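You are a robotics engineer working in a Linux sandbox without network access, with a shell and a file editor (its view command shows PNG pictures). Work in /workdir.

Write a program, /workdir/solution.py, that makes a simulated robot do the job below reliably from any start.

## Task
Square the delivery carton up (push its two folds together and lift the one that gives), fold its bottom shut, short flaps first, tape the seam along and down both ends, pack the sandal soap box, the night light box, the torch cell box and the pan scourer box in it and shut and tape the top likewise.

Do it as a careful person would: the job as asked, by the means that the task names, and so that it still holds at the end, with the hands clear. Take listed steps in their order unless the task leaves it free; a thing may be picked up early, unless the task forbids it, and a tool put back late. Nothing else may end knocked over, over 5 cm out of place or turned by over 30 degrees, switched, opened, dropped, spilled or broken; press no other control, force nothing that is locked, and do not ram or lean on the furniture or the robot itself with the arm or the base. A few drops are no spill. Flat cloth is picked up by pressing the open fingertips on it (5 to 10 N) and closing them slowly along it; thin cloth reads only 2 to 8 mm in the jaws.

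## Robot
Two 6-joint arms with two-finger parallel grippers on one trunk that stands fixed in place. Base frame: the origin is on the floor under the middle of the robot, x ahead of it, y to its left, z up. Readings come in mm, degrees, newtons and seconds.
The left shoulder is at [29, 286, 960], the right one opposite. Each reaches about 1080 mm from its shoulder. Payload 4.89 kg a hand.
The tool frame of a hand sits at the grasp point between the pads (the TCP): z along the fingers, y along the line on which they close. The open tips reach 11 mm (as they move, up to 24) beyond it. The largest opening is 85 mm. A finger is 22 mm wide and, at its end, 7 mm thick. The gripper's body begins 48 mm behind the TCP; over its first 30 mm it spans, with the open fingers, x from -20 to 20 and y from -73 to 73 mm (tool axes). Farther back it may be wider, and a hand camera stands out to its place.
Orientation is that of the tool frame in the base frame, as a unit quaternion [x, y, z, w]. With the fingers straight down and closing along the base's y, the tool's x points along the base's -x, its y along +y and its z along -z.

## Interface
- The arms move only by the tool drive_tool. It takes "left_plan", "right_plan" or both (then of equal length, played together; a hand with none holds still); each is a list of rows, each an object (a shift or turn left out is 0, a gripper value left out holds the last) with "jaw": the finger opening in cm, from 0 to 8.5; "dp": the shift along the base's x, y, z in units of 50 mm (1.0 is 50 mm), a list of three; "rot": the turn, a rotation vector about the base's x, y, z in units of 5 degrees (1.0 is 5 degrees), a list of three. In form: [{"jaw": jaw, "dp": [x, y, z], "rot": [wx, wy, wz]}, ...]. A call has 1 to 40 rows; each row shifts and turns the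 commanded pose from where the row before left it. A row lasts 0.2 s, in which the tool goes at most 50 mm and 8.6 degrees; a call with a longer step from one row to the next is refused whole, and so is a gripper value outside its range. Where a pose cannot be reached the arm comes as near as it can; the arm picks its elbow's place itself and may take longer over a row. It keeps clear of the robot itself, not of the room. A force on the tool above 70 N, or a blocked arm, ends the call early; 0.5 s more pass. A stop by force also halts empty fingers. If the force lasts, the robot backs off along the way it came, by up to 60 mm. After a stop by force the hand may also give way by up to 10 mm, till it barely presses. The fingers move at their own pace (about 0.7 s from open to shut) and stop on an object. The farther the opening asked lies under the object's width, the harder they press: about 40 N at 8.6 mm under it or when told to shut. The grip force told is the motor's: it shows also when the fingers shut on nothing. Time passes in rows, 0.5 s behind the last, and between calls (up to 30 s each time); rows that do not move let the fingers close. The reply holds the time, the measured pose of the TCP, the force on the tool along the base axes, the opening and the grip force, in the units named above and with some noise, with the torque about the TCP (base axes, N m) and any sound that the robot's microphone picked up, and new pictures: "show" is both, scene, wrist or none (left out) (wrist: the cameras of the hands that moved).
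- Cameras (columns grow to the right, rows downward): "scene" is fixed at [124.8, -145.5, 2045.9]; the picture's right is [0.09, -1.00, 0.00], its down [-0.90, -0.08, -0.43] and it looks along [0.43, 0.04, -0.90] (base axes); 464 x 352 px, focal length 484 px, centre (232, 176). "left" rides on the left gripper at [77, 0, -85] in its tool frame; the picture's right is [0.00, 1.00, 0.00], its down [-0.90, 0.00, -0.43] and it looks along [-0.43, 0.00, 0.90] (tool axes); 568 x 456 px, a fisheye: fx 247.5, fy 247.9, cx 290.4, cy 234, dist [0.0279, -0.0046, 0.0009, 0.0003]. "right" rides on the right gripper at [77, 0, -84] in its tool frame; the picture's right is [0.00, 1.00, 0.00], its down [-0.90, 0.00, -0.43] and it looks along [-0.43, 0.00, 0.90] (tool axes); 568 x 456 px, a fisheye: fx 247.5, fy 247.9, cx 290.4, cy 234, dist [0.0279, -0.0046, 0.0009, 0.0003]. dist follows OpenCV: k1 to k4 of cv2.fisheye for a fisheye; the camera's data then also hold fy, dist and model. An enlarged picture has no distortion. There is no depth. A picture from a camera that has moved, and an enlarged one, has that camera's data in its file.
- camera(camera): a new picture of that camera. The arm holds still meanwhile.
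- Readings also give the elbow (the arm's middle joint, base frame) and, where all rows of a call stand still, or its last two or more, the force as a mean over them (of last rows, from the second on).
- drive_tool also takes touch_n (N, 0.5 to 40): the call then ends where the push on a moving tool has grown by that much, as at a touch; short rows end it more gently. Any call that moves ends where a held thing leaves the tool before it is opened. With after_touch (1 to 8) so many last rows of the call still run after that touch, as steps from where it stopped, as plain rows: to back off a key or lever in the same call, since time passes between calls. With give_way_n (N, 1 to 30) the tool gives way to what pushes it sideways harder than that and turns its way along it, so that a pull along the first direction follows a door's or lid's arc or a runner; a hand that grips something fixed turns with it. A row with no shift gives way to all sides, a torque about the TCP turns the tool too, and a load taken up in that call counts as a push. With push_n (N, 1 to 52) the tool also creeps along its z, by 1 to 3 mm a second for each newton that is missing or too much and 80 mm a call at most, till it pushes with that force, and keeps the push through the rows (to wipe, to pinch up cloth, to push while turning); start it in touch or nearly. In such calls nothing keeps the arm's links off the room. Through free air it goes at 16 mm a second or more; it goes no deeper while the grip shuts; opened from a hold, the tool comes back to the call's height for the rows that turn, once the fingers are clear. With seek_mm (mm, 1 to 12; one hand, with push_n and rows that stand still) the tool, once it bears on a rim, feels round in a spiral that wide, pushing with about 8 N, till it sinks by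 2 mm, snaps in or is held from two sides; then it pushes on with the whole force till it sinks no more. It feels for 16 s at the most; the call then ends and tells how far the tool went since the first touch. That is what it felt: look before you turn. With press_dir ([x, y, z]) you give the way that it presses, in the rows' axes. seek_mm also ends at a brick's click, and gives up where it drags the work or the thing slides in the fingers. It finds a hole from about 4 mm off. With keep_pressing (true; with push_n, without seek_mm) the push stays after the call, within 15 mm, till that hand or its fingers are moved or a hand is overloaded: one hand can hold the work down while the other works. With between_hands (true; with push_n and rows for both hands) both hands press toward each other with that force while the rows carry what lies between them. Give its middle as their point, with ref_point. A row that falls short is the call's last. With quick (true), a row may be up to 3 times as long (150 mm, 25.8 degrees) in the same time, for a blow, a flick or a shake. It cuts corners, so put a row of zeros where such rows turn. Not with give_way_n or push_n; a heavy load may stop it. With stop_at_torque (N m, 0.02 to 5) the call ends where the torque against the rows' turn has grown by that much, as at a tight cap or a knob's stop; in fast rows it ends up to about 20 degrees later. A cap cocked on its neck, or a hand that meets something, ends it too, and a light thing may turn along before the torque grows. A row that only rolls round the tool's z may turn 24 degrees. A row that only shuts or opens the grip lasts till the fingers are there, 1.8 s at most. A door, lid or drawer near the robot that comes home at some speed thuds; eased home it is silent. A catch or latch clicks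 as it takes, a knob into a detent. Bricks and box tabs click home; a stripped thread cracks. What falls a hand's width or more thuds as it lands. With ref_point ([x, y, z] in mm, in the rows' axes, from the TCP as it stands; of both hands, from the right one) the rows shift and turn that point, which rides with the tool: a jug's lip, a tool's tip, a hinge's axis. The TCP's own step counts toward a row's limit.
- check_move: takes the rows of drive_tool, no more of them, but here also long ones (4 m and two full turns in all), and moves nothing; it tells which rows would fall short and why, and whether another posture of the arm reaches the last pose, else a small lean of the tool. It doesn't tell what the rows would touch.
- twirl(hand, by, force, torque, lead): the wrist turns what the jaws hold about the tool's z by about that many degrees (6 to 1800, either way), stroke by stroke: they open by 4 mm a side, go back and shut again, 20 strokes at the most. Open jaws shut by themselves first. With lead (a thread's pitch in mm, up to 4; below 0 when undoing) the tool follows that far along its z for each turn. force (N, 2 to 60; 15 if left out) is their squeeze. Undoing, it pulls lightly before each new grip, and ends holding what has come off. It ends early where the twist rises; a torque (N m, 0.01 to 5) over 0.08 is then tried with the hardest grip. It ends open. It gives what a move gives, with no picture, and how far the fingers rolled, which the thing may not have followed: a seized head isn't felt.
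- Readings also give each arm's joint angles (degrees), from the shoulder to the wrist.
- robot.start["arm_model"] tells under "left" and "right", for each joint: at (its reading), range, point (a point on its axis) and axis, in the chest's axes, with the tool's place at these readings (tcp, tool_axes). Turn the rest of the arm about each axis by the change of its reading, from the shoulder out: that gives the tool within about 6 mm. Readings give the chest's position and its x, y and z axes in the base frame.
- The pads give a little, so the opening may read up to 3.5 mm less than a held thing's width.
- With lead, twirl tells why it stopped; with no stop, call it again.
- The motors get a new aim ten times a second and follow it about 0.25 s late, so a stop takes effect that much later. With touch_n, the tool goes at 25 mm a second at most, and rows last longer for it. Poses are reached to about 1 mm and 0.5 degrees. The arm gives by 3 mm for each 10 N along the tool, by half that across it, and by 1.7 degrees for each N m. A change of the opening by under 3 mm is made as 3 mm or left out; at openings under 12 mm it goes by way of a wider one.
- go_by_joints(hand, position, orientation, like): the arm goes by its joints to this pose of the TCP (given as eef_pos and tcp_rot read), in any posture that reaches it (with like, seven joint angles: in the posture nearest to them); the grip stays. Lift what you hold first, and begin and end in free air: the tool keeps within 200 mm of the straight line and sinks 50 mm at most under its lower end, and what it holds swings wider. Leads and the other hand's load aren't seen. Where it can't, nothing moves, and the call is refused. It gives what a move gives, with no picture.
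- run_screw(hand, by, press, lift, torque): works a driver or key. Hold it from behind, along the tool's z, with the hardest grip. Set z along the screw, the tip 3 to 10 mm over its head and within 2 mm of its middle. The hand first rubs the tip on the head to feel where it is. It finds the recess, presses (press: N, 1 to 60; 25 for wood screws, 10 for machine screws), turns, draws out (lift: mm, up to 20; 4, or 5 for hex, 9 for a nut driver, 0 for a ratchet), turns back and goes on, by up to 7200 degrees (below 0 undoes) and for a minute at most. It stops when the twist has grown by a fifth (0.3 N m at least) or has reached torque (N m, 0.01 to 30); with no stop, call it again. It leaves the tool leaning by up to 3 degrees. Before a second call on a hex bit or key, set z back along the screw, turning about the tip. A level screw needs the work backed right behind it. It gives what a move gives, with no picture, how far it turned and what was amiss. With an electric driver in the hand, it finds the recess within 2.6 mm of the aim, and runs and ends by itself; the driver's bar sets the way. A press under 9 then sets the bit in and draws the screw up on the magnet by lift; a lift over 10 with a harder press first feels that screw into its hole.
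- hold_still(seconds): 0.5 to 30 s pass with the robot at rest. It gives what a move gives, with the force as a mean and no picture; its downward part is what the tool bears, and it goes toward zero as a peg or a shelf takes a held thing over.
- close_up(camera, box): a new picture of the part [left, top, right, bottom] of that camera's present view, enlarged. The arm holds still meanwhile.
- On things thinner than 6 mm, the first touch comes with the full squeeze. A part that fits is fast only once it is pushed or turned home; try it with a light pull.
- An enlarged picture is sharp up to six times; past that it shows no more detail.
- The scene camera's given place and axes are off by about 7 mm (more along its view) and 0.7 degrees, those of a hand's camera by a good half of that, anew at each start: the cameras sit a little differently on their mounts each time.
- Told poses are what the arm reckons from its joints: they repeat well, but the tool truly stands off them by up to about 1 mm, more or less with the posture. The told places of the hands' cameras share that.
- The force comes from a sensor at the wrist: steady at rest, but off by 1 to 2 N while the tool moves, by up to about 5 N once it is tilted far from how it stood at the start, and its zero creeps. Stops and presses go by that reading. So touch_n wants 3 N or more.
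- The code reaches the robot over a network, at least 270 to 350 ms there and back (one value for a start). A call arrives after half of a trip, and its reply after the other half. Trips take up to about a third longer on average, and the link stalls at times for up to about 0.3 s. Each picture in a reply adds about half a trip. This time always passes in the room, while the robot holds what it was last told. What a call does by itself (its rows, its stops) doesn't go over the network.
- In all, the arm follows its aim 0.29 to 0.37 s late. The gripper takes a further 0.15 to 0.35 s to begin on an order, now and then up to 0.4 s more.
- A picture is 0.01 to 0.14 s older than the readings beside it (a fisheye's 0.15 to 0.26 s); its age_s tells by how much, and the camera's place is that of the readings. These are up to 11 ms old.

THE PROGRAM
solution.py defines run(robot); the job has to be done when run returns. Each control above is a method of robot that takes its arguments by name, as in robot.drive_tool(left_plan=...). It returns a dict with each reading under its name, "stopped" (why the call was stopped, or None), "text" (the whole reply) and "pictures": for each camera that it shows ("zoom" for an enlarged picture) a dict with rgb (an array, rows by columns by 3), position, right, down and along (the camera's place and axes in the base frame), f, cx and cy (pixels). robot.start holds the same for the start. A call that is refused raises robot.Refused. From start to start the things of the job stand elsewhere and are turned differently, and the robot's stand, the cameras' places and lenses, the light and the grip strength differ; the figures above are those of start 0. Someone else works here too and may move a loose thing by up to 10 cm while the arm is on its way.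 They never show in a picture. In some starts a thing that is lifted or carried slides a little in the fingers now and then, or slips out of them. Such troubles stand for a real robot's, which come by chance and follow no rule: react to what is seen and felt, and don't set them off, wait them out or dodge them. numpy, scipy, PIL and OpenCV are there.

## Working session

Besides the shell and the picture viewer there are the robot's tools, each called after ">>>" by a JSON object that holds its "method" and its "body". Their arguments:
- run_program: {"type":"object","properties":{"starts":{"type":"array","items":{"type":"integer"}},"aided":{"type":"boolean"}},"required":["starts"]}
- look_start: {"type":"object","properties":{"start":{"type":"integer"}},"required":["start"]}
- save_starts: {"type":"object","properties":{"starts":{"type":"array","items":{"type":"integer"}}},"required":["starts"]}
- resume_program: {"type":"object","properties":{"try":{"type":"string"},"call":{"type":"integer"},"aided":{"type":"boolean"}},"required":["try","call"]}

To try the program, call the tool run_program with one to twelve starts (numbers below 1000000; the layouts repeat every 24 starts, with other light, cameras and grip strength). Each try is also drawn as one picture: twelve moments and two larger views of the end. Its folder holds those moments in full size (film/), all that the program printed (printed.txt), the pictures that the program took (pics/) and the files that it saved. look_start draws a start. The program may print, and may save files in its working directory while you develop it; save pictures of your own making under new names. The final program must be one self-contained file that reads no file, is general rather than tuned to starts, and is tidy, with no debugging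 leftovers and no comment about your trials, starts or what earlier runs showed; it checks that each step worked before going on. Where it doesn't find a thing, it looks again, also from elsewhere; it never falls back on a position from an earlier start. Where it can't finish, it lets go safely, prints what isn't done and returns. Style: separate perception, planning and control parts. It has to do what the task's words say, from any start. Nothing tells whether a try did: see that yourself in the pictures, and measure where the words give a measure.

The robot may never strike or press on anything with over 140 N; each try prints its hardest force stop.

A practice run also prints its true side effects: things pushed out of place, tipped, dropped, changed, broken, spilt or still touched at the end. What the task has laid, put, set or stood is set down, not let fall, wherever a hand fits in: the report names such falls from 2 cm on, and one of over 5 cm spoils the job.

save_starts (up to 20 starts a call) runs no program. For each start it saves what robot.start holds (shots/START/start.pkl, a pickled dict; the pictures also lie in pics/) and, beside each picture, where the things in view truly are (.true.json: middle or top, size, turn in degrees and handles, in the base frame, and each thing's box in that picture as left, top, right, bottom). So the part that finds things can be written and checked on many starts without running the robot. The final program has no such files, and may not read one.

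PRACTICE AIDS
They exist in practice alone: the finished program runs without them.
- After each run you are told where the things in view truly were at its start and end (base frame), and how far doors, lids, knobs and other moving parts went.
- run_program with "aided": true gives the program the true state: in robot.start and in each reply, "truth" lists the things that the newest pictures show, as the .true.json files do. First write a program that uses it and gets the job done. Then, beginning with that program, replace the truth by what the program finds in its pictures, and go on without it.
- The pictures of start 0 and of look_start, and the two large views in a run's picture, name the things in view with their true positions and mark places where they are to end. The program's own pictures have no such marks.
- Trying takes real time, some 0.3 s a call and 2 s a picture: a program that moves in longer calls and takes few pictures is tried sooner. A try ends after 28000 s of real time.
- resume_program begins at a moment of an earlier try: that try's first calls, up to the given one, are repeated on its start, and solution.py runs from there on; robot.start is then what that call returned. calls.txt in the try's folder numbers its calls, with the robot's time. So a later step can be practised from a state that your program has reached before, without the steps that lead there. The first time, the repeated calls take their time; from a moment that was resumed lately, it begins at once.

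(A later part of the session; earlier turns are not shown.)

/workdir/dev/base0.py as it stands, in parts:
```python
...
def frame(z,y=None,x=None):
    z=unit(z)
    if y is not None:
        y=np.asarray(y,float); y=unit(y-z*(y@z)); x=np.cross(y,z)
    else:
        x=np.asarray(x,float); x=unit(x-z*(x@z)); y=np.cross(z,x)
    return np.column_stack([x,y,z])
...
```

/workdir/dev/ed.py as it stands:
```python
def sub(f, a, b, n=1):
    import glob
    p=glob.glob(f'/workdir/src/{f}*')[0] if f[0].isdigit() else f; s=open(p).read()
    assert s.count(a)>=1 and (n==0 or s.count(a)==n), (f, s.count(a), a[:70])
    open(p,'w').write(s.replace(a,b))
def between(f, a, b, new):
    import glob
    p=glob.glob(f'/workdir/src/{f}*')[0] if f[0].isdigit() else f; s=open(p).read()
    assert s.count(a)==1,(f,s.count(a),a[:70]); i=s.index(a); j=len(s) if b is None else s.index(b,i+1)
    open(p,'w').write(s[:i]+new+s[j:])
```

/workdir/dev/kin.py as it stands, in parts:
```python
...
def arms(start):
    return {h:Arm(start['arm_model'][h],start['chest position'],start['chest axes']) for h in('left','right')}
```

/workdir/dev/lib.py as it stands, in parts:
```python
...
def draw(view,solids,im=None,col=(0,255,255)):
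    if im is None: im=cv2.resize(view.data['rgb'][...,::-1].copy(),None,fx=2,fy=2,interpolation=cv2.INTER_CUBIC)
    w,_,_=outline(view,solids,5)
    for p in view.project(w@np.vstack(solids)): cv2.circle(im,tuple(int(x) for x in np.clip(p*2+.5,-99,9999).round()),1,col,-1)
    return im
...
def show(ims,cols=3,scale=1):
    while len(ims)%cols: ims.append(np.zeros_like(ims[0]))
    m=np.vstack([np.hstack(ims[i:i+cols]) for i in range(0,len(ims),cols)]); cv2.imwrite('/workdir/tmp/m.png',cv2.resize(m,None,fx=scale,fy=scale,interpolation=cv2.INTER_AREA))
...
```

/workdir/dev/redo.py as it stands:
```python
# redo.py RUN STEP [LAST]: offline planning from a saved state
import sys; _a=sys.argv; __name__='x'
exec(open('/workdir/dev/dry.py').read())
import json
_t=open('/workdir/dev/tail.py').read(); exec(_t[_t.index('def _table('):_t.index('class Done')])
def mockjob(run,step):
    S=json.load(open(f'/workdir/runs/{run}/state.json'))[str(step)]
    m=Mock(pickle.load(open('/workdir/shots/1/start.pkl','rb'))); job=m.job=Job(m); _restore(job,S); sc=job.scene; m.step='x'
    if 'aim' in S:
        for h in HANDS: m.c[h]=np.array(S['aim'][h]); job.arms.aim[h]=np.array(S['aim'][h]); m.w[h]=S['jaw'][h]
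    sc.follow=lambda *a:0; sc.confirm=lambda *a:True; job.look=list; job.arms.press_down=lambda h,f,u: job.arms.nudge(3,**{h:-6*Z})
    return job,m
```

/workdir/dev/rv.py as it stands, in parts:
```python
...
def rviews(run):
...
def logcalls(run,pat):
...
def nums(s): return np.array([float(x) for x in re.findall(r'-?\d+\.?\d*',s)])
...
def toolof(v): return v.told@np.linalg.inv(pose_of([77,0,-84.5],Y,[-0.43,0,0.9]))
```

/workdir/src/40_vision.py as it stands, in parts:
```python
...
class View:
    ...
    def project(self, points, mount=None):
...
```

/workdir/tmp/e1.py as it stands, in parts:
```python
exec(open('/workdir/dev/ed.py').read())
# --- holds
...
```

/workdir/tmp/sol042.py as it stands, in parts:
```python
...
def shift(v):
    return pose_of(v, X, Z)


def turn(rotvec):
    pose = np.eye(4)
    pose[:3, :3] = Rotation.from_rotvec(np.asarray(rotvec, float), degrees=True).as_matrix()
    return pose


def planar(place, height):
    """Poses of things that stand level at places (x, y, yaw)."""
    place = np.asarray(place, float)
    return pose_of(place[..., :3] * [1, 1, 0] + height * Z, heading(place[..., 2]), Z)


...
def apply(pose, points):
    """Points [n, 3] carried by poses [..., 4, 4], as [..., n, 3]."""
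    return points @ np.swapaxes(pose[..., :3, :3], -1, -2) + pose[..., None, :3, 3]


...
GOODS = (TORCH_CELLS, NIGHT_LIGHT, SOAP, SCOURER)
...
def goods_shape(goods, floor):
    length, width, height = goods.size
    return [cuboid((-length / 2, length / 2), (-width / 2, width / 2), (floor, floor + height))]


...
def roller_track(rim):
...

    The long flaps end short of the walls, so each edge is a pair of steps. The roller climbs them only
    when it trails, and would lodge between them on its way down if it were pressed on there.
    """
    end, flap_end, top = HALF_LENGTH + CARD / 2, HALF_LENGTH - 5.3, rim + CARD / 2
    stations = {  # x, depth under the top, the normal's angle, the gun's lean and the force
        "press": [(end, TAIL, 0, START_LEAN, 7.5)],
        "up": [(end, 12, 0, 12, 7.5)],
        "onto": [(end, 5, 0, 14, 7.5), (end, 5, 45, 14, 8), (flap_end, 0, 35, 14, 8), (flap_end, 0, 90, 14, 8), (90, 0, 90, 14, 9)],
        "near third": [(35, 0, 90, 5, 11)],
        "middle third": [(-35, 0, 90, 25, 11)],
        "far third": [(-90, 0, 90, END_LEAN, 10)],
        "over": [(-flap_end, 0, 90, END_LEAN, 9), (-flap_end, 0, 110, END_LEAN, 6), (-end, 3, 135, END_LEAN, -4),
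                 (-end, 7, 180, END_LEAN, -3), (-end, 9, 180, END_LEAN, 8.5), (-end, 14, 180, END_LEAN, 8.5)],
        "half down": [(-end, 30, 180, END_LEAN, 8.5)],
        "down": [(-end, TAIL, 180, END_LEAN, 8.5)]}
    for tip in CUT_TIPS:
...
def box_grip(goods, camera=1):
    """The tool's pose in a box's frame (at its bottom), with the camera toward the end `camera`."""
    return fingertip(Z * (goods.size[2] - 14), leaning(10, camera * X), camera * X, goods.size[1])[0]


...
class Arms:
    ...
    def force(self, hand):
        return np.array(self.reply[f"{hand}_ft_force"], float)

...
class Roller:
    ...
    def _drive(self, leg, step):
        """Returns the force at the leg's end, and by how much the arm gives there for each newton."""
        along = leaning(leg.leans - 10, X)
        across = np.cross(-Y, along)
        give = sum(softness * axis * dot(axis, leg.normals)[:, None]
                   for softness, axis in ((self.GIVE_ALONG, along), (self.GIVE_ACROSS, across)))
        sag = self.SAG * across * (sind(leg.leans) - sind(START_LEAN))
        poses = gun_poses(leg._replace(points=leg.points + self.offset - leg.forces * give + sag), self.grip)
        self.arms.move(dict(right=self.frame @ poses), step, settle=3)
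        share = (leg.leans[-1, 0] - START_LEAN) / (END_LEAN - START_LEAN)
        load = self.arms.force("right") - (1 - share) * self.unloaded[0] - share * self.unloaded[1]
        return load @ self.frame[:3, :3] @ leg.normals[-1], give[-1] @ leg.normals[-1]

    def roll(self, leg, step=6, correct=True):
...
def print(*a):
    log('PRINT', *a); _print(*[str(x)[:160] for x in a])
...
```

```bash
cd /workdir && grep -B42 "PRINT Could not" runs/042_start34/log.txt | cut -c1-200; echo; grep -B10 -A14 "PRINT Could not" runs/042_start42/log.txt | cut -c1-220
```

```text
  292 t949 grip_gun:1938 r9 R[ 404.1 -639.   773.2] F[0.7 0.  1.2] w50/0 
  293 t951 grip_gun:1940 r3 R[ 404.  -639.2  773.2] F[ 1.5 -1.   2.7] w22/33 
  294 t954 pick_gun:1950 r10 R[ 403.7 -639.1  882.9] F[ 1.   0.  -3.6] w22/34 
  295 cam right
    in hand gun (array([ 2.8, -0.4, -2.1]), array([ 0.1, -0.8, -0.2]))
      handle seen [ 361.2 -658.6  882.8] true [364.0, -657.0, 878.0]
  296 t964 travel:1622 r40 L[ 430.2  329.9 1180.8] F[ 0.   0.4 -0.4] w85/0 R[ 443.5 -159.4 1147. ] F[ 1.  -0.9 -2.4] w22/32 
  297 t968 travel:1622 r12 L[ 430.2  329.9 1180.7] F[-0.1  0.2 -0.5] w85/0 R[ 249.1  -33.5 1090.4] F[ 0.8  0.  -2.7] w22/33 
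  298 t969 lay_tape:2025 r0 L[ 430.3  329.9 1180.7] F[-0.1  0.5 -0.6] w85/0 R[ 249.2  -33.5 1090.6] F[ 0.8 -0.3 -2.7] w22/33 
  299 t978 travel:1622 r40 L[401.2 -66.  988.4] F[ 1.9  1.5 -1.2] w85/0 R[ 602.5 -232.6 1072. ] F[ 0.6  1.2 -3.5] w22/33 
  300 t980 travel:1622 r4 L[370.1 -99.4 969.3] F[ 1.2  1.9 -0.6] w85/0 R[ 599.9 -232.  1060.3] F[ 1.1  0.8 -3. ] w22/33 
  301 cam left
  302 cam right
    locate carton [ 439.8 -139.   -29.7   90.    90.    52.4   54.1] share 0.72 moved 1.9 spread [0.4 0.3 0.2 4.  4.  1.5 0.9] TRUE [477. -73. 792. -30.]
    confirm 1.9304348785299135 [ 439.4 -138.8  -29.7] [90.  90.  52.5 54. ]
  303 cam right
    in hand gun (array([-3. ,  0. , -1.1]), array([ 0. , -1.5, -0. ]))
      handle seen [ 596.9 -231.8 1104. ] true [600.0, -227.0, 1100.0]
  304 t986 lay_tape:2031 r14 L[ 371.4 -100.9  864.5] F[2.9 0.9 8.3] w87/4 
  305 t988 lay_tape:2032 r4 L[ 371.5 -101.   860.7] F[1.4 0.6 9.5] w88/4 
  306 t990 lay_tape:2032 r4 L[ 371.5 -101.   857.1] F[ 2.2  2.2 11.5] w88/5 
  307 t992 lay_tape:2032 r4 L[ 371.7 -100.8  856. ] F[ 1.5  1.1 15.4] w88/5 
  308 t993 lay_tape:2032 r3 L[ 371.7 -100.9  855.9] F[ 1.9  3.3 19.1] w88/5 
  309 t996 lay_tape:2033 r9 R[ 592.2 -227.3  993. ] F[ 0.6  1.3 -3.7] w22/33 
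  310 t999 new:2213 r11 R[ 557.5 -208.4  993.9] F[ 5.6 -1.4 -3.4] w22/33 heard: rip 
      roller at [113.7   0.   60.4] lean 4 want 7.5 felt 5.7 offset [0. 0. 0.]
  311 t1001 new:2213 r4 R[ 556.4 -207.7  994.2] F[ 6.6 -2.  -4.1] w22/33 
      roller at [113.7   0.   60.4] lean 4 want 7.5 felt 6.8 offset [-2.2  0.   0. ]
  312 t1005 new:2213 r13 R[ 533.3 -194.9 1026.5] F[ 5.8 -2.5 -4.6] w22/33 heard: snap, rip 
      roller at [113.7   0.   93.4] lean 12 want 7.5 felt 6.2 offset [-2.2  0.   0. ]
  313 t1007 new:2213 r4 R[ 532.  -194.3 1027.2] F[ 6.9 -3.4 -3.6] w22/33 heard: rip 
      roller at [113.7   0.   93.4] lean 12 want 7.5 felt 7.6 offset [-3.7  0.   0. ]
  314 t1012 new:2213 r19 R[ 505.5 -178.7 1050.5] F[10.7 -3.2  3. ] w24/32 heard: rip 
      roller at [ 90.    0.  105.4] lean 14 want 9.0 felt 6.5 offset [-3.7  0.   0. ]
  315 t1013 new:2213 r4 R[ 505.5 -179.2 1049.2] F[ 9.8 -3.   3.1] w24/33 
      roller at [ 90.    0.  105.4] lean 14 want 9.0 felt 6.6 offset [-3.7  0.  -0.9]
  316 t1015 new:2213 r4 R[ 505.5 -179.2 1049.2] F[ 9.8 -3.1  3. ] w24/32 
      roller at [ 90.    0.  105.4] lean 14 want 9.0 felt 6.5 offset [-3.7  0.  -1.8]
  317 t1017 new:2213 r4 R[ 505.1 -179.  1049.1] F[ 9.3 -3.   5. ] w24/33 
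      roller at [ 90.    0.  105.4] lean 14 want 9.0 felt 8.5 offset [-3.7  0.  -2.7]
  318 t1020 new:2213 r10 R[ 485.  -167.2 1046.8] F[ 9.6 -3.1  3.6] w33/33 
      roller at [ 35.    0.  105.4] lean 5 want 11.0 felt 7.3 offset [-3.7  0.  -2.7]
PRINT Could not tape the top: the roller does not meet the carton where it should

  214 cam left
  215 cam right
    locate carton [ 677.1 -137.5  -40.2    0.7    0.3  -23.8  -18.4] share 0.95 moved 1.0 spread [0.4 0.4 0.2 0.6 0.6 0.6 0.7] TRUE [727. -80. 792. -40.]
== 12 pack the pan scourer box (call 215, t 706)
  216 t712 travel:1622 r14 L[594.5 143.7 864.1] F[-0.1 -0.4  0.3] w68/0 R[ 430.3 -560.7 1180.5] F[0.1 0.7 1.1] w85/0 
  217 cam left
    locate pan scourer box [595.8 139.3  82.6] share 1.00 moved 2.3 spread [0.6 0.6 1.1] TRUE [596. 139. 763.  82.]
    confirm 2.2814271257846475 [595.8 139.3  82.6] []
    locate tape gun [ 774.3 -614.4   24.7] share 0.00 moved 0.0 spread [25. 25. 12.] TRUE [ 777. -613.  769.   24.]
  218 t717 pick_box:2081 r9 L[596.7 142.7 792.9] F[-1.6 -1.7  2.9] w68/0 stopped in row 9 (left hand): the force on the tool changed by as much
PRINT Could not pack the pan scourer box: the fingers met something by the pan scourer box
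  219 t719 back_off:1715 r4 L[596.4 142.8 812.3] F[0.  0.1 0. ] w68/0 
  220 t722 back_off:1715 r5 L[596.3 142.6 852.8] F[ 0.1  0.4 -0.2] w68/0 
  221 t726 back_off:1715 r6 L[596.4 142.8 912.3] F[0.2 0.2 0.1] w68/0 
== 12 pack the pan scourer box (call 221, t 726)
  222 t728 travel:1622 r4 L[596.5 142.8 863. ] F[ 0.2 -0.3  0.5] w68/0 R[ 430.3 -559.6 1180. ] F[0.4 0.  0.7] w85/0 
  223 cam left
    locate pan scourer box [665.3 149.5  83.3] share 0.82 moved 70.5 spread [0.7 0.8 1.1] TRUE [665. 148. 763.  83.]
    confirm 70.52710207849213 [665.3 149.5  83.3] []
  224 t731 travel:1622 r4 L[665.6 152.7 862.9] F[-0.5 -0.3  0.3] w68/0 R[ 430.3 -559.7 1180. ] F[0.3 0.8 0.8] w85/0 
  225 cam left
    locate pan scourer box [665.3 148.3  84. ] share 1.00 moved 1.5 spread [0.6 0.6 1.1] TRUE [665. 148. 763.  83.]
    confirm 1.4772809499372532 [665.3 148.6  83.6] []
    locate tape gun [ 774.3 -614.4   24.7] share 0.00 moved 0.0 spread [25. 25. 12.] TRUE [ 777. -613.  769.   24.]
  226 t735 pick_box:2081 r8 L[665.1 152.4 789.1] F[-0.2 -0.1  0.3] w68/0 
```

```bash
cd /workdir; grep -A1 "snap" runs/0{39,42}*/log.txt | grep "roller at" | awk '{print $4,$5,$8,$9}' | sort | uniq -c; for f in runs/042*/log.txt; do echo -n "${f:14:2} "; grep -B1 "roller at \[ 90.*lean 14" $f | grep " r19 " | sed 's/.*F\[/F[/; s/heard.*//' | tr '\n' ' '; grep -B1 "roller at \[ 35.*lean 5" $f | grep " r1[0-9] " | sed 's/.*F\[/F[/; s/heard.*//' | tr '\n' ' '; echo; done; grep -A32 "PRINT Could not" runs/042_start34/log.txt | cut -c1-170 | grep -v "^  3[0-9][0-9] t.*\(travel\|back_off\)"; ls runs/042_start34/film
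```

```text
     37 [-113.7 0. 42 want
      1 [113.7 0. 12 want
28 F[ 1.2 -1.   5.9] w22/43  F[ 1.  -0.9  6.6] w22/43  F[ 1.1 -1.4 11.6] w22/43  F[ 1.4 -1.3 10.4] w22/43  
29 F[ 0.4  0.2 11.2] w22/31  F[ 1.5  1.1 11.9] w22/31  F[ 0.1  0.  13.7] w22/30  F[ 2.9  0.7 17. ] w22/31  
30 F[ 0.  -6.9  8.4] w22/22  F[-1.7 -6.3  5.9] w22/22  F[-1.2 -7.1  5.9] w22/22  F[-0.6 -6.5  8.1] w22/22  
31 F[ 0.3 -1.9 11. ] w23/21  F[ 1.  -2.2 10.1] w23/21  F[ 1.2 -1.6  9.3] w22/20  F[ 0.9 -1.2  7.9] w22/20  
34 F[ 1.3 -2.6 13.6] w22/33  F[10.7 -3.2  3. ] w24/32  F[ 2.5 -1.  11. ] w22/32  F[ 2.2 -2.1 11.3] w22/32  F[ 9.6 -3.1  3.6] w33/33  F[ 2.4 -0.3 11.3] w22/33  
38 F[ 2.1 -2.1  8.4] w22/23  F[ 0.8 -1.5  7.3] w22/23  F[ 2.3 -2.   9.6] w22/23  F[ 1.3 -1.7  9.4] w22/23  
39 F[2.  0.6 7.5] w22/40  F[ 0.4 -0.2  7.8] w22/40  F[1.8 0.8 9.7] w22/41  F[ 0.8 -1.2 11.8] w22/39  
41 F[ 0.7 -1.7  9.1] w22/24  F[ 0.7 -1.2  9.8] w22/23  F[ 1.5 -1.2 11.4] w22/25  F[ 0.9 -1.5 10.6] w22/24  
42 F[ 1.8 -1.1 11.9] w22/37  F[ 1.5 -0.1 11.1] w22/37  F[ 1.9 -1.2 11.2] w22/37  F[ 2.4 -0.4 13. ] w22/37  
43 F[ 2.7 -0.3  6.7] w22/43  F[ 3.3 -1.2 11.5] w22/43  
45 F[-1.5 -3.3  9.9] w22/31  F[-1.7 -3.5  6.7] w22/31  F[-1.8 -3.   9.8] w22/31  F[-1.5 -4.4 11.6] w22/31  
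47 F[-0.3 -1.7  9.3] w22/44  F[-0.6 -1.7  9.7] w22/44  F[ 0.3 -1.9 12.2] w22/44  F[-0.1 -2.  11.3] w22/44  
PRINT Could not tape the top: the roller does not meet the carton where it should
  325 cam right
    in hand gun (array([-1.6,  0. , -7.6]), array([ 0. ,  3.5, -0.3]))
      handle seen [ 365.3 -658.8  884.9] true [377.0, -653.0, 862.0]
  326 t1046 put_gun:1964 r8 R[ 401.1 -640.4  786.2] F[ 1.  -0.2 -3. ] w22/33 
  327 t1049 put_gun:1965 r12 R[ 401.7 -640.2  771.4] F[ 0.5  0.  -1.6] w22/33 stopped in row 8 (right hand): the force on the tool changed by as muc
  328 t1051 release:1611 r3 R[ 401.7 -640.2  771.5] F[0.8 0.4 1.2] w50/0 
  329 t1053 put_gun:1968 r7 R[ 378.9 -650.2  860.9] F[1.2 0.  0.7] w51/0 
== 14 tape the top (call 329, t 1053)
  331 cam right
    locate tape gun [ 373.8 -655.2  385.7] share 0.59 moved 11.3 spread [0.8 0.5 0.3] TRUE [ 373. -653.  769.   25.]
    confirm None [ 363.8 -658.2  385.2] []
  333 cam right
    locate tape gun [ 372.9 -653.7  384.9] share 0.84 moved 10.7 spread [0.7 0.5 0.3] TRUE [ 373. -653.  769.   25.]
    locate tray [458.  166.1 157.1] share 0.00 moved 0.0 spread [25. 25. 12.] TRUE [460. 163. 747. 157.]
  335 cam right
    locate tape gun [ 374.  -655.3  385.7] share 0.61 moved 3.3 spread [0.7 0.5 0.4] TRUE [ 373. -653.  769.   25.]
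    confirm 3.250863860537959 [ 372.9 -653.7  384.9] []
    locate tray [458.  166.1 157.1] share 0.00 moved 0.0 spread [25. 25. 12.] TRUE [460. 163. 747. 157.]
  336 t1066 grip_gun:1938 r9 R[ 412.6 -635.5  772.1] F[1.  0.3 1.3] w50/0 
  337 t1068 grip_gun:1940 r3 R[ 412.5 -635.5  772.3] F[ 1.8 -0.3  0.9] w22/32 
  338 t1072 pick_gun:1950 r10 R[ 412.1 -634.9  882.2] F[ 0.7  0.  -3.6] w22/32 
  339 cam right
    in hand gun (array([ 2. , -0.3, -1.6]), array([ 0.1, -1.4, -0.1]))
00_0s.png
01_38s.png
02_73s.png
03_127s.png
04_202s.png
05_302s.png
06_384s.png
07_538s.png
08_742s.png
09_969s.png
10_1081s.png
11_1255s.png
```

```bash
cd /workdir && sed -n 1,40p dev/rv.py; cat dev/mont.py
```

```text
# run views: V=rviews(run); V[call] -> View (call numbers as in log.txt)
import sys; __name__='x'
exec(open('/workdir/dev/redo.py').read())
exec(open('/workdir/dev/plan.py').read().split('\n',2)[2])
import os
def rviews(run):
    S=json.load(open(f'/workdir/runs/{run}/state.json')); S=S[max(S,key=int)]
    cams={k:Camera() for k in S['cams']}
    for k,(m,h) in S['cams'].items(): cams[k].mount,cams[k].table_hue=np.array(m),np.array(h)
    calls=[int(l.split()[0]) for l in open(f'/workdir/runs/{run}/log.txt') if re.match(r'  \d+ cam ',l)]
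    files=[f for f in sorted(glob.glob(f'/workdir/runs/{run}/pics/*.png')) if not os.path.basename(f).startswith('000')]
    files=files[len(files)-len(calls):]
    class L(dict):
        def __missing__(s,c): f=files[calls.index(c)]; s[c]=View(pic(f),cams[f[:-4].split('_')[-1]]); return s[c]
    v=L(); v.calls=calls; return v
def logcalls(run,pat):
    "camera calls that precede log lines matching pat"
    out=[];cur=[];prev=False
    for l in open(f'/workdir/runs/{run}/log.txt'):
        if re.match(r'  \d+ cam ',l): cur=(cur if prev else [])+[int(l.split()[0])]; prev=True
        else:
            prev=False
            if re.search(pat,l): out.append((cur,l))
    return out
def nums(s): return np.array([float(x) for x in re.findall(r'-?\d+\.?\d*',s)])
def gray(a): return cv2.resize(cv2.cvtColor((a*255).astype(np.uint8),cv2.COLOR_GRAY2BGR),None,fx=2,fy=2)
def toolof(v): return v.told@np.linalg.inv(pose_of([77,0,-84.5],Y,[-0.43,0,0.9]))
import sys,cv2,numpy as np,os
def mont(files,out,cols=3,h=456,labels=True):
    ims=[]
    for f in files:
        rot=f.endswith('@'); f=f.rstrip('@')
        im=cv2.imread(f)
        if rot: im=im[::-1,::-1].copy()
        s=h/im.shape[0]; im=cv2.resize(im,None,fx=s,fy=s,interpolation=cv2.INTER_CUBIC if s>1 else cv2.INTER_AREA)
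        if labels: cv2.putText(im,os.path.basename(f)[:-4],(3,14),0,0.45,(0,255,255),1)
        ims.append(im)
    w=max(i.shape[1] for i in ims)
    ims=[np.pad(i,((0,h-i.shape[0]),(0,w-i.shape[1]),(0,0))) for i in ims]
    while len(ims)%cols: ims.append(np.zeros_like(ims[0]))
    cv2.imwrite(out,np.vstack([np.hstack(ims[i:i+cols]) for i in range(0,len(ims),cols)]))
if __name__=='__main__':
    mont(sys.argv[3:],'/workdir/tmp/m.png',int(sys.argv[1]),int(sys.argv[2]))
```

```bash
cd /workdir && cat > tmp/v.py <<'EOF'
exec(open('/workdir/dev/rv.py').read())
V=rviews('042_start34'); print(V.calls[-16:])
c=V.calls
big=lambda k: cv2.resize(V[k].data['rgb'][...,::-1].copy(),None,fx=1.1,fy=1.1,interpolation=cv2.INTER_CUBIC)
k=[x for x in c if x>340]
show([big(301),big(302),big(k[0]),big(k[1]),big(k[4]),big(k[5])],3)
EOF
OMP_NUM_THREADS=1 python3 tmp/v.py
```

```text
[295, 301, 302, 303, 325, 331, 333, 335, 339, 344, 345, 346, 383, 389, 390, 392]
```

View /workdir/tmp/m.png

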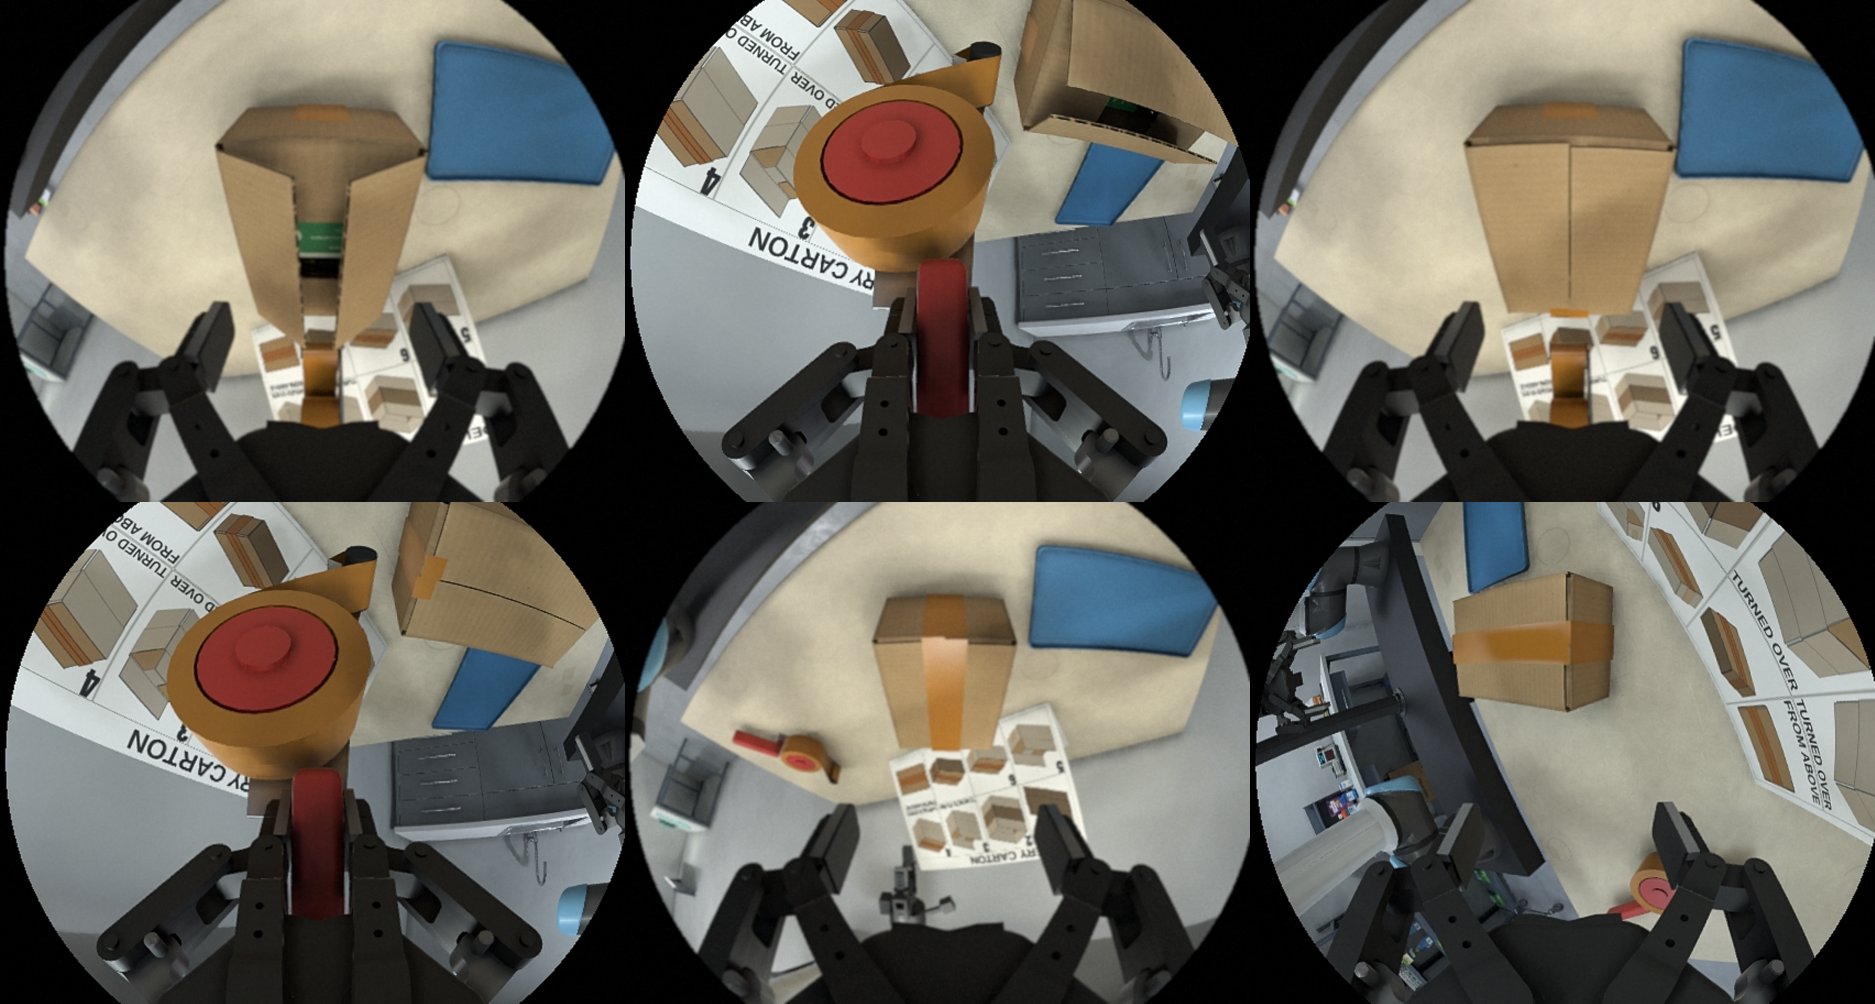

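```bash
cd /workdir && python3 - <<'EOF'
exec(open('/workdir/dev/ed.py').read())
sub('60','''        load = self.arms.force("right") - (1 - share) * self.unloaded[0] - share * self.unloaded[1]
        return load @ self.frame[:3, :3] @ leg.normals[-1], give[-1] @ leg.normals[-1]
''','''        load = (self.arms.force("right") - (1 - share) * self.unloaded[0] - share * self.unloaded[1]) @ self.frame[:3, :3]
        normal = leg.normals[-1]
        lodged = max(abs(load @ np.cross(Y, normal)) - 5, 0)  # a roller that drags behind a step must be eased too
        return load @ normal + 2 * lodged, give[-1] @ normal
''')
sub('50','(flap_end, 0, 90, 14, 8), (90, 0, 90, 14, 9)]','(flap_end, 0, 90, 14, 5.5), (90, 0, 90, 14, 9)]')
EOF
cat > tmp/v.py <<'EOF'
exec(open('/workdir/dev/rv.py').read())
ims=[]
for run in sorted(glob.glob('/workdir/runs/042*')):
    run=run.split('/')[-1]; V=rviews(run)
    for cur,l in logcalls(run,'in hand (torch|night|sandal|pan)'):
        n=nums(l)
        if len(n)==0 or np.linalg.norm(n)>6.3:
            print(run,cur,l.strip()); v=V[cur[-1]]; g=[g for g in GOODS if g.name in l][0]
            T=toolof(v); im=draw(v,[apply(T@np.linalg.inv(box_grip(g)),s) for s in goods_shape(g,0)]); ims.append(im[250:800,280:880])
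show(ims,3)
EOF
OMP_NUM_THREADS=1 python3 tmp/v.py
```

```text
042_start30 [193] in hand night light box (array([-5.1, -0.8,  2. ]), array([ -0.1, -11.1,  -0.2]))
042_start39 [181] in hand torch cell box (array([-1.1, -0.7,  4.9]), array([-0.1, -4.2,  0.1]))
042_start39 [203] in hand night light box (array([-1.1,  0.1,  5.6]), array([ 0. , -2.8, -0.1]))
042_start39 [220] in hand sandal soap box (array([-0. ,  0.3,  9. ]), array([ 0.1,  0.9, -0.2]))
042_start41 [185] in hand torch cell box (array([-1.9, -0.8,  5.6]), array([-0.1, -4.2,  0.2]))
```

View /workdir/tmp/m.png

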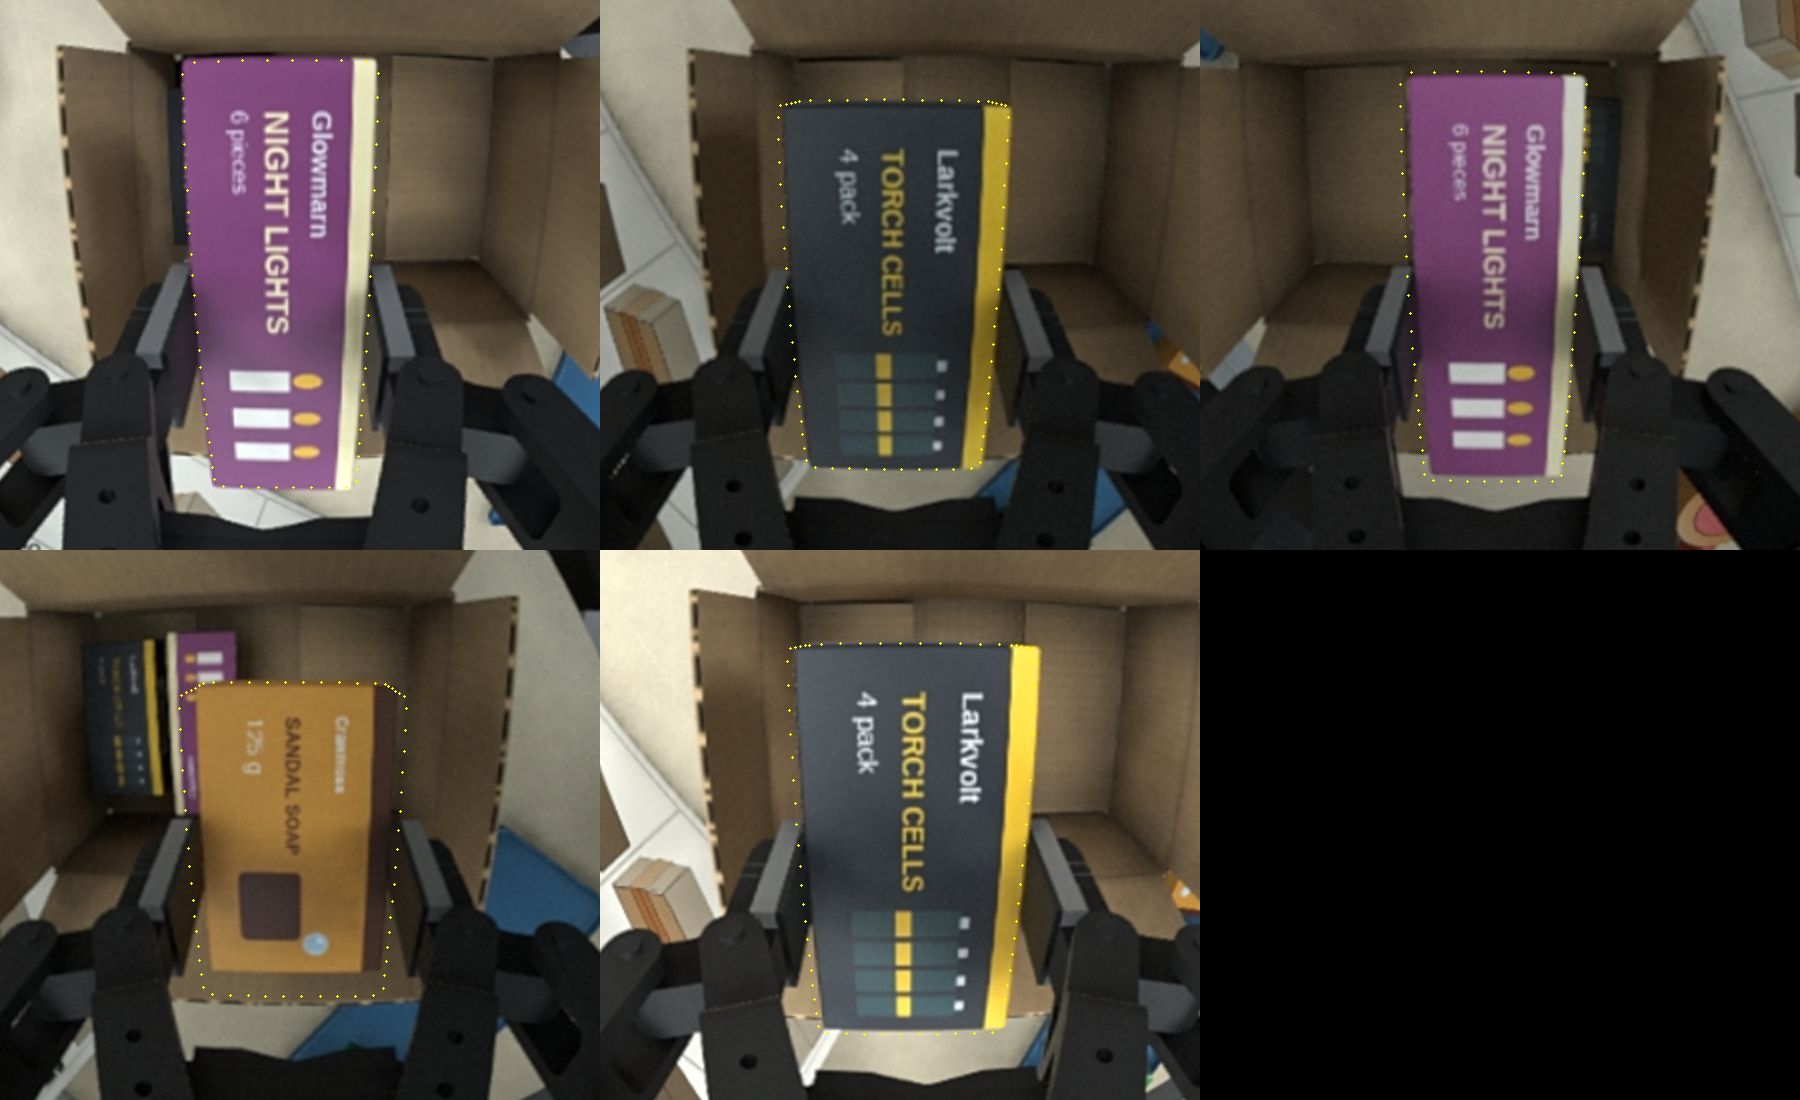

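```bash
cd /workdir
cat > tmp/v.py <<'EOF'
exec(open('/workdir/dev/rv.py').read())
V=rviews('042_start43'); ims=[]
F=planar([944,-219,133],740)@shift(50*Z)@turn(-4*Y)@turn(180*X)
for c in (139,141,143,146,149,151):
    v=V[c]; im=cv2.resize(v.data['rgb'][...,::-1].copy(),None,fx=2,fy=2,interpolation=cv2.INTER_CUBIC)
    p=(v.project(apply(F,np.array([[90.,0,29]])))[0]*2).astype(int); im=np.pad(im,((200,200),(200,200),(0,0))); p=np.clip(p,0,[1136,912])
    ims.append(cv2.resize(im[p[1]+40:p[1]+360,p[0]:p[0]+400],None,fx=1.3,fy=1.3))
show(ims,3)
EOF
OMP_NUM_THREADS=1 python3 tmp/v.py; sed -n 1,215p src/40_vision.py
```

```text
# ======================================================================================
# Perception: cameras, colours, and the fit of a shape's outline to pictures
# ======================================================================================
def ramp(value, low, high):
    return np.clip((value - low) / (high - low), 0, 1).astype(np.float32)


def lookup(image, pixels):
    """The image's values at pixels [..., 2], 0 outside of it."""
    flat = np.clip(pixels.reshape(-1, 2), -9, 9999).astype(np.float32)
    padded = np.vstack([flat, np.zeros((-len(flat) % 1024, 2), np.float32)]).reshape(-1, 1024, 2)
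    return cv2.remap(image, padded, None, cv2.INTER_LINEAR).ravel()[:len(flat)].reshape(pixels.shape[:-1])


class Camera:
    """What is learnt about one camera: its mount's error and the table's hue in its pictures."""

    def __init__(self):
        self.mount = np.zeros(6)
        self.table_hue = np.zeros(2)


class View:
    """One picture with its geometry and its maps of how much each pixel looks like a material."""

    def __init__(self, picture, camera):
        self.data, self.camera = picture, camera
        self.told = pose_of(picture["position"], np.array(picture["right"]), picture["along"])
        rgb = cv2.GaussianBlur(np.asarray(picture["rgb"], np.float32), (0, 0), 0.6)
        self.hue = -np.diff(np.log(rgb + 6), axis=-1)
        self.light = rgb.mean(-1) / np.percentile(rgb.mean(-1), 92)
        self.clipped = rgb.max(-1) > 250
        self.maps = {}

    def pose(self, mount=None):
        mount = self.camera.mount if mount is None else mount
        return self.told @ shift(mount[:3]) @ turn(mount[3:])

    def project(self, points, mount=None):
        pose, data = self.pose(mount), self.data
        pose = pose.astype(points.dtype)
        x, y, z = np.moveaxis((points - pose[:3, 3]) @ pose[:3, :3], -1, 0)
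        if data.get("model") == "fisheye":
            off_axis = np.hypot(x, y) + 1e-9
            angle = np.arctan2(off_axis, z)
            (k1, k2, k3, k4), square = map(float, data["dist"]), angle ** 2
            scale = angle * (1 + square * (k1 + square * (k2 + square * (k3 + square * k4)))) / off_axis
        else:
            scale = 1 / np.maximum(z, 1e-3)
        return np.stack([data["cx"] + data["f"] * x * scale, data["cy"] + data.get("fy", data["f"]) * y * scale], -1)

    def likeness(self, material):
        if material not in self.maps:
            self.maps[material] = self._classify(material)
        return self.maps[material]

    def _classify(self, material):
        red, yellow = np.moveaxis(self.hue - self.camera.table_hue, -1, 0)
        warm, light = red + yellow, self.light
        if isinstance(material, Goods):
            distance = np.hypot(red - material.hue[0], yellow - material.hue[1])
            own = ramp(distance, 0.42, 0.25)
            if material is TORCH_CELLS:
                own = ramp(distance, 0.25, 0.12) * ramp(light, 0.55, 0.4)
            if material is SOAP:
                own = np.maximum(own, ramp(red - yellow, 0.06, 0.16) * ramp(warm, 0, 0.12) * ramp(red, 0.7, 0.55))
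            own = own * ramp(light, 0.04, 0.08)
            close_by = ramp(cv2.GaussianBlur(own, (0, 0), 4), 0.03, 0.1)
            stripe = ramp(light, 0.45, 0.6) * (1 - self.likeness("tray")) * (1 - self.likeness("table"))
            return np.maximum(own, close_by * stripe * (1 - self.likeness("card") * (material is not TORCH_CELLS)))
        rules = {
            "seen": lambda: np.maximum(ramp(light, 0.25, 0.36), ramp(np.hypot(red + 0.03, yellow + 0.11), 0.14, 0.24)),
            "above fingers": lambda: np.maximum(self.likeness("seen"), ramp(light, 0.03, 0.06) * self._upper_half()),
            "card": lambda: ramp(warm, 0.05, 0.25) * ramp(abs(red - 0.4 * warm), 0.25, 0.15),
            "red": lambda: ramp(red - 0.3 * yellow, 0.25, 0.65) * ramp(yellow, -0.35, -0.25),
            "roll": lambda: np.maximum(ramp(warm, 0.3, 0.6) * ramp(yellow, -0.35, -0.25), self.likeness("red")),
            "tray": lambda: ramp(warm, -0.3, -0.55) * ramp(yellow, -0.05, -0.2),
            "table": lambda: (np.maximum(ramp(abs(warm - 0.01), 0.11, 0.06), self.clipped * ramp(warm, -0.13, -0.09))
                              * ramp(abs(red), 0.12, 0.08) * ramp(light, 0.3, 0.45)),
            "paper": lambda: np.maximum(ramp(warm, -0.04, -0.1), self.clipped) * ramp(light, 0.45, 0.6),
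            "print": lambda: ramp(warm, -0.06, 0.06),
        }
        return rules[material]().astype(np.float32)

    def known(self, material):
        """Where a pixel tells something: the robot's dark parts hide all but dark goods."""
        if material == "table":
            return self.likeness("seen") * np.where(self.clipped, np.float32(0.2), np.float32(1))
        return self.likeness("above fingers" if material is TORCH_CELLS else "seen")

    def _upper_half(self):
        rows = np.arange(len(self.light))[:, None]
        return (rows < self.data["cy"] + 15) | (self.data.get("model") != "fisheye")


def learn_table_hue(views):
    """The table is the largest bright, faintly warm surface in a camera's first pictures."""
    for camera in {view.camera for view in views}:
        hues = np.vstack([v.hue[(v.light > 0.6) & ~v.clipped] for v in views if v.camera is camera])
        warm = hues.sum(1)
        centres = np.arange(0.06, 0.3, 0.01)
        best = centres[np.argmax([(abs(warm - c) < 0.025).sum() for c in centres])]
        camera.table_hue = np.median(hues[abs(warm - best) < 0.03], axis=0)


def outline(view, solids, spacing):
    """Samples on the solids' common outline: weights of the corners, and directions along and out."""
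    corners = np.vstack(solids)
    eye = view.pose()[:3, 3]
    gaze = pose_of(eye, X + 0.3 * Y, corners.mean(0) - eye)

    def flatten(points):
        local = (points - eye) @ gaze[:3, :3]
        return 300 * local[..., :2] / np.maximum(local[..., 2:], 5)

    weights, tangents, outwards, hulls, first = [], [], [], [], 0
    for solid in solids:
        hull = first + cv2.convexHull(flatten(solid).astype(np.float32), returnPoints=False).ravel()
        hulls.append(flatten(corners[hull]))
        for a, b in zip(hull, np.roll(hull, -1)):
            count = max(1, int(np.linalg.norm(corners[b] - corners[a]) / spacing))
            t = (np.arange(count) + 0.5) / count
            block = np.zeros((count, len(corners)))
            block[:, a], block[:, b] = 1 - t, t
            out = unit(np.cross(corners[b] - corners[a], corners[a] - eye))
            weights.append(block)
            tangents += [unit(corners[b] - corners[a])] * count
            outwards += [out * np.sign(out @ (corners[a] - solid.mean(0)))] * count
        first += len(solid)
    weights, tangents, outwards = np.vstack(weights), np.array(tangents), np.array(outwards)
    beside = flatten(weights @ corners + 0.8 * outwards)
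    free = np.ones(len(weights), bool)
    for hull in hulls:
        edges, offsets = np.roll(hull, -1, 0) - hull, beside[:, None] - hull
        side = edges[:, 0] * offsets[..., 1] - edges[:, 1] * offsets[..., 0]
        free &= (side > 0).any(1) & (side < 0).any(1)
    return weights[free], tangents[free], outwards[free]


def silhouette(parts, rim):
    """Marks for `search`: the material lies just inside of each part's outline and not just outside."""
    def marks(view, pose):
        found = []
        for material, solids in parts:
            solids = [apply(pose, solid) for solid in solids]
            corners = np.vstack(solids)
            weights, _, out = outline(view, solids, np.ptp(corners, axis=0).max() / 12)
            found += [(weights @ corners - 0.8 * rim * out, material, 1), (weights @ corners + rim * out, material, -1)]
            if len(parts) == 1:
                found.append(((weights @ corners + corners.mean(0)) / 2, material, 0.5))
        return found
    return marks


def leaflet_marks(_, pose):
    """The leaflet has two rows of four brown drawings on white paper, and table before it."""
    columns = np.array([-146, -48, 51, 149])
    drawings = leaflet_face(np.r_[columns - 18, columns + 18], (0.2, 0.28, 0.62, 0.72))
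    paper = np.vstack([leaflet_face(np.arange(-195, 196, 30), (0.06, 0.4)), leaflet_face((-202, 202), (0.2, 0.3, 0.6, 0.7))])
    before = grid(np.arange(-195, 196, 30), [-112], [0])
    return [(apply(pose, drawings), "print", 1), (apply(pose, paper), "paper", 1), (apply(pose, before), "paper", -0.5)]


def search(views, marks, height, centre, reach, yaws, step):
    """The place, within `reach` of `centre`, at which the marks fall best on their materials."""
    steps = np.arange(-reach, reach + 1, step)
    offsets = grid(steps, steps, [0])
    scores = np.zeros((len(yaws), len(offsets)))
    for (k, yaw), view in itertools.product(enumerate(yaws), views):
        for points, material, weight in marks(view, planar([*centre, yaw], height)):
            pixels = view.project((points + offsets[:, None]).astype(np.float32))
            votes = (lookup(view.likeness(material), pixels) - 0.5) * lookup(view.known(material), pixels)
            scores[k] += weight * votes.mean(1) / len(views)
    k, best = np.unravel_index(scores.argmax(), scores.shape)
    return np.array([*(offsets[best, :2] + centre), yaws[k]]), scores.max()


def find_edges(view, material, points, tangents, outwards, reach):
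    """For outline samples: the material's nearest edge pixel, its weighted normal, whether found, whether in sight."""
    pixels = view.project(points)
    normals = unit(view.project(points + tangents) - pixels)[:, ::-1] * [1, -1]
    per_mm = dot(view.project(points + outwards) - pixels, normals)
    normals, per_mm = normals * np.sign(per_mm)[:, None], abs(per_mm)
    limit = np.clip(reach * per_mm, 2, 20)
    steps = np.arange(-limit.max() - 3, limit.max() + 3.1, 0.5)
    line = pixels[:, None] + steps[:, None] * normals[:, None]
    along = normals[:, None, ::-1] * [1, -1]
    profile = sum(lookup(view.likeness(material), line + k * along) for k in (-1, 0, 1)) / 3
    drop = cv2.filter2D(profile, -1, np.array([[1, 1, 1, 1, 0, -1, -1, -1, -1]]) / 4, borderType=cv2.BORDER_REPLICATE)
    known = cv2.erode(lookup(view.known(material), line), np.ones((1, 13)))
    merit = drop * (known > 0.3) * (abs(steps) <= limit[:, None]) * (1 - 0.3 * (steps / limit[:, None]) ** 2)
    best = merit.argmax(1)
    near = (abs(steps - steps[best, None]) <= 1) * np.maximum(drop, 1e-6) ** 2
    offset = (near * steps).sum(1) / near.sum(1)
    visible = known[:, np.argmin(abs(steps))] > 0.3
    return pixels + offset[:, None] * normals, normals / np.hypot(1, per_mm)[:, None], merit.max(1) > 0.3, visible


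Fit = namedtuple("Fit", "values share spread")


def fit(views, parts, start, sigma, reaches=(12, 8, 5, 3, 3), calibrate=False):
    """Refine a shape's values so that its outline lies on the edges in the views.

    `parts` is a list of (material, function from the values to solids); `sigma` says how far the
    values may stray from `start`. With `calibrate` the cameras' mounts are fitted too. Returns the
    values, the share of the visible outline that was met in the better views, and the values' spread.
    """
    cameras = list(dict.fromkeys(view.camera for view in views)) if calibrate else []
    count = len(start)
    prior = np.r_[start, np.zeros(6 * len(cameras))]
    sigma = np.r_[sigma, [3, 3, 4, 0.4, 0.4, 0.4] * len(cameras)]
    values = np.concatenate([start] + [camera.mount for camera in cameras]).astype(float)
    for reach in reaches:
        marks, visible = [], dict.fromkeys(views, 0)
```

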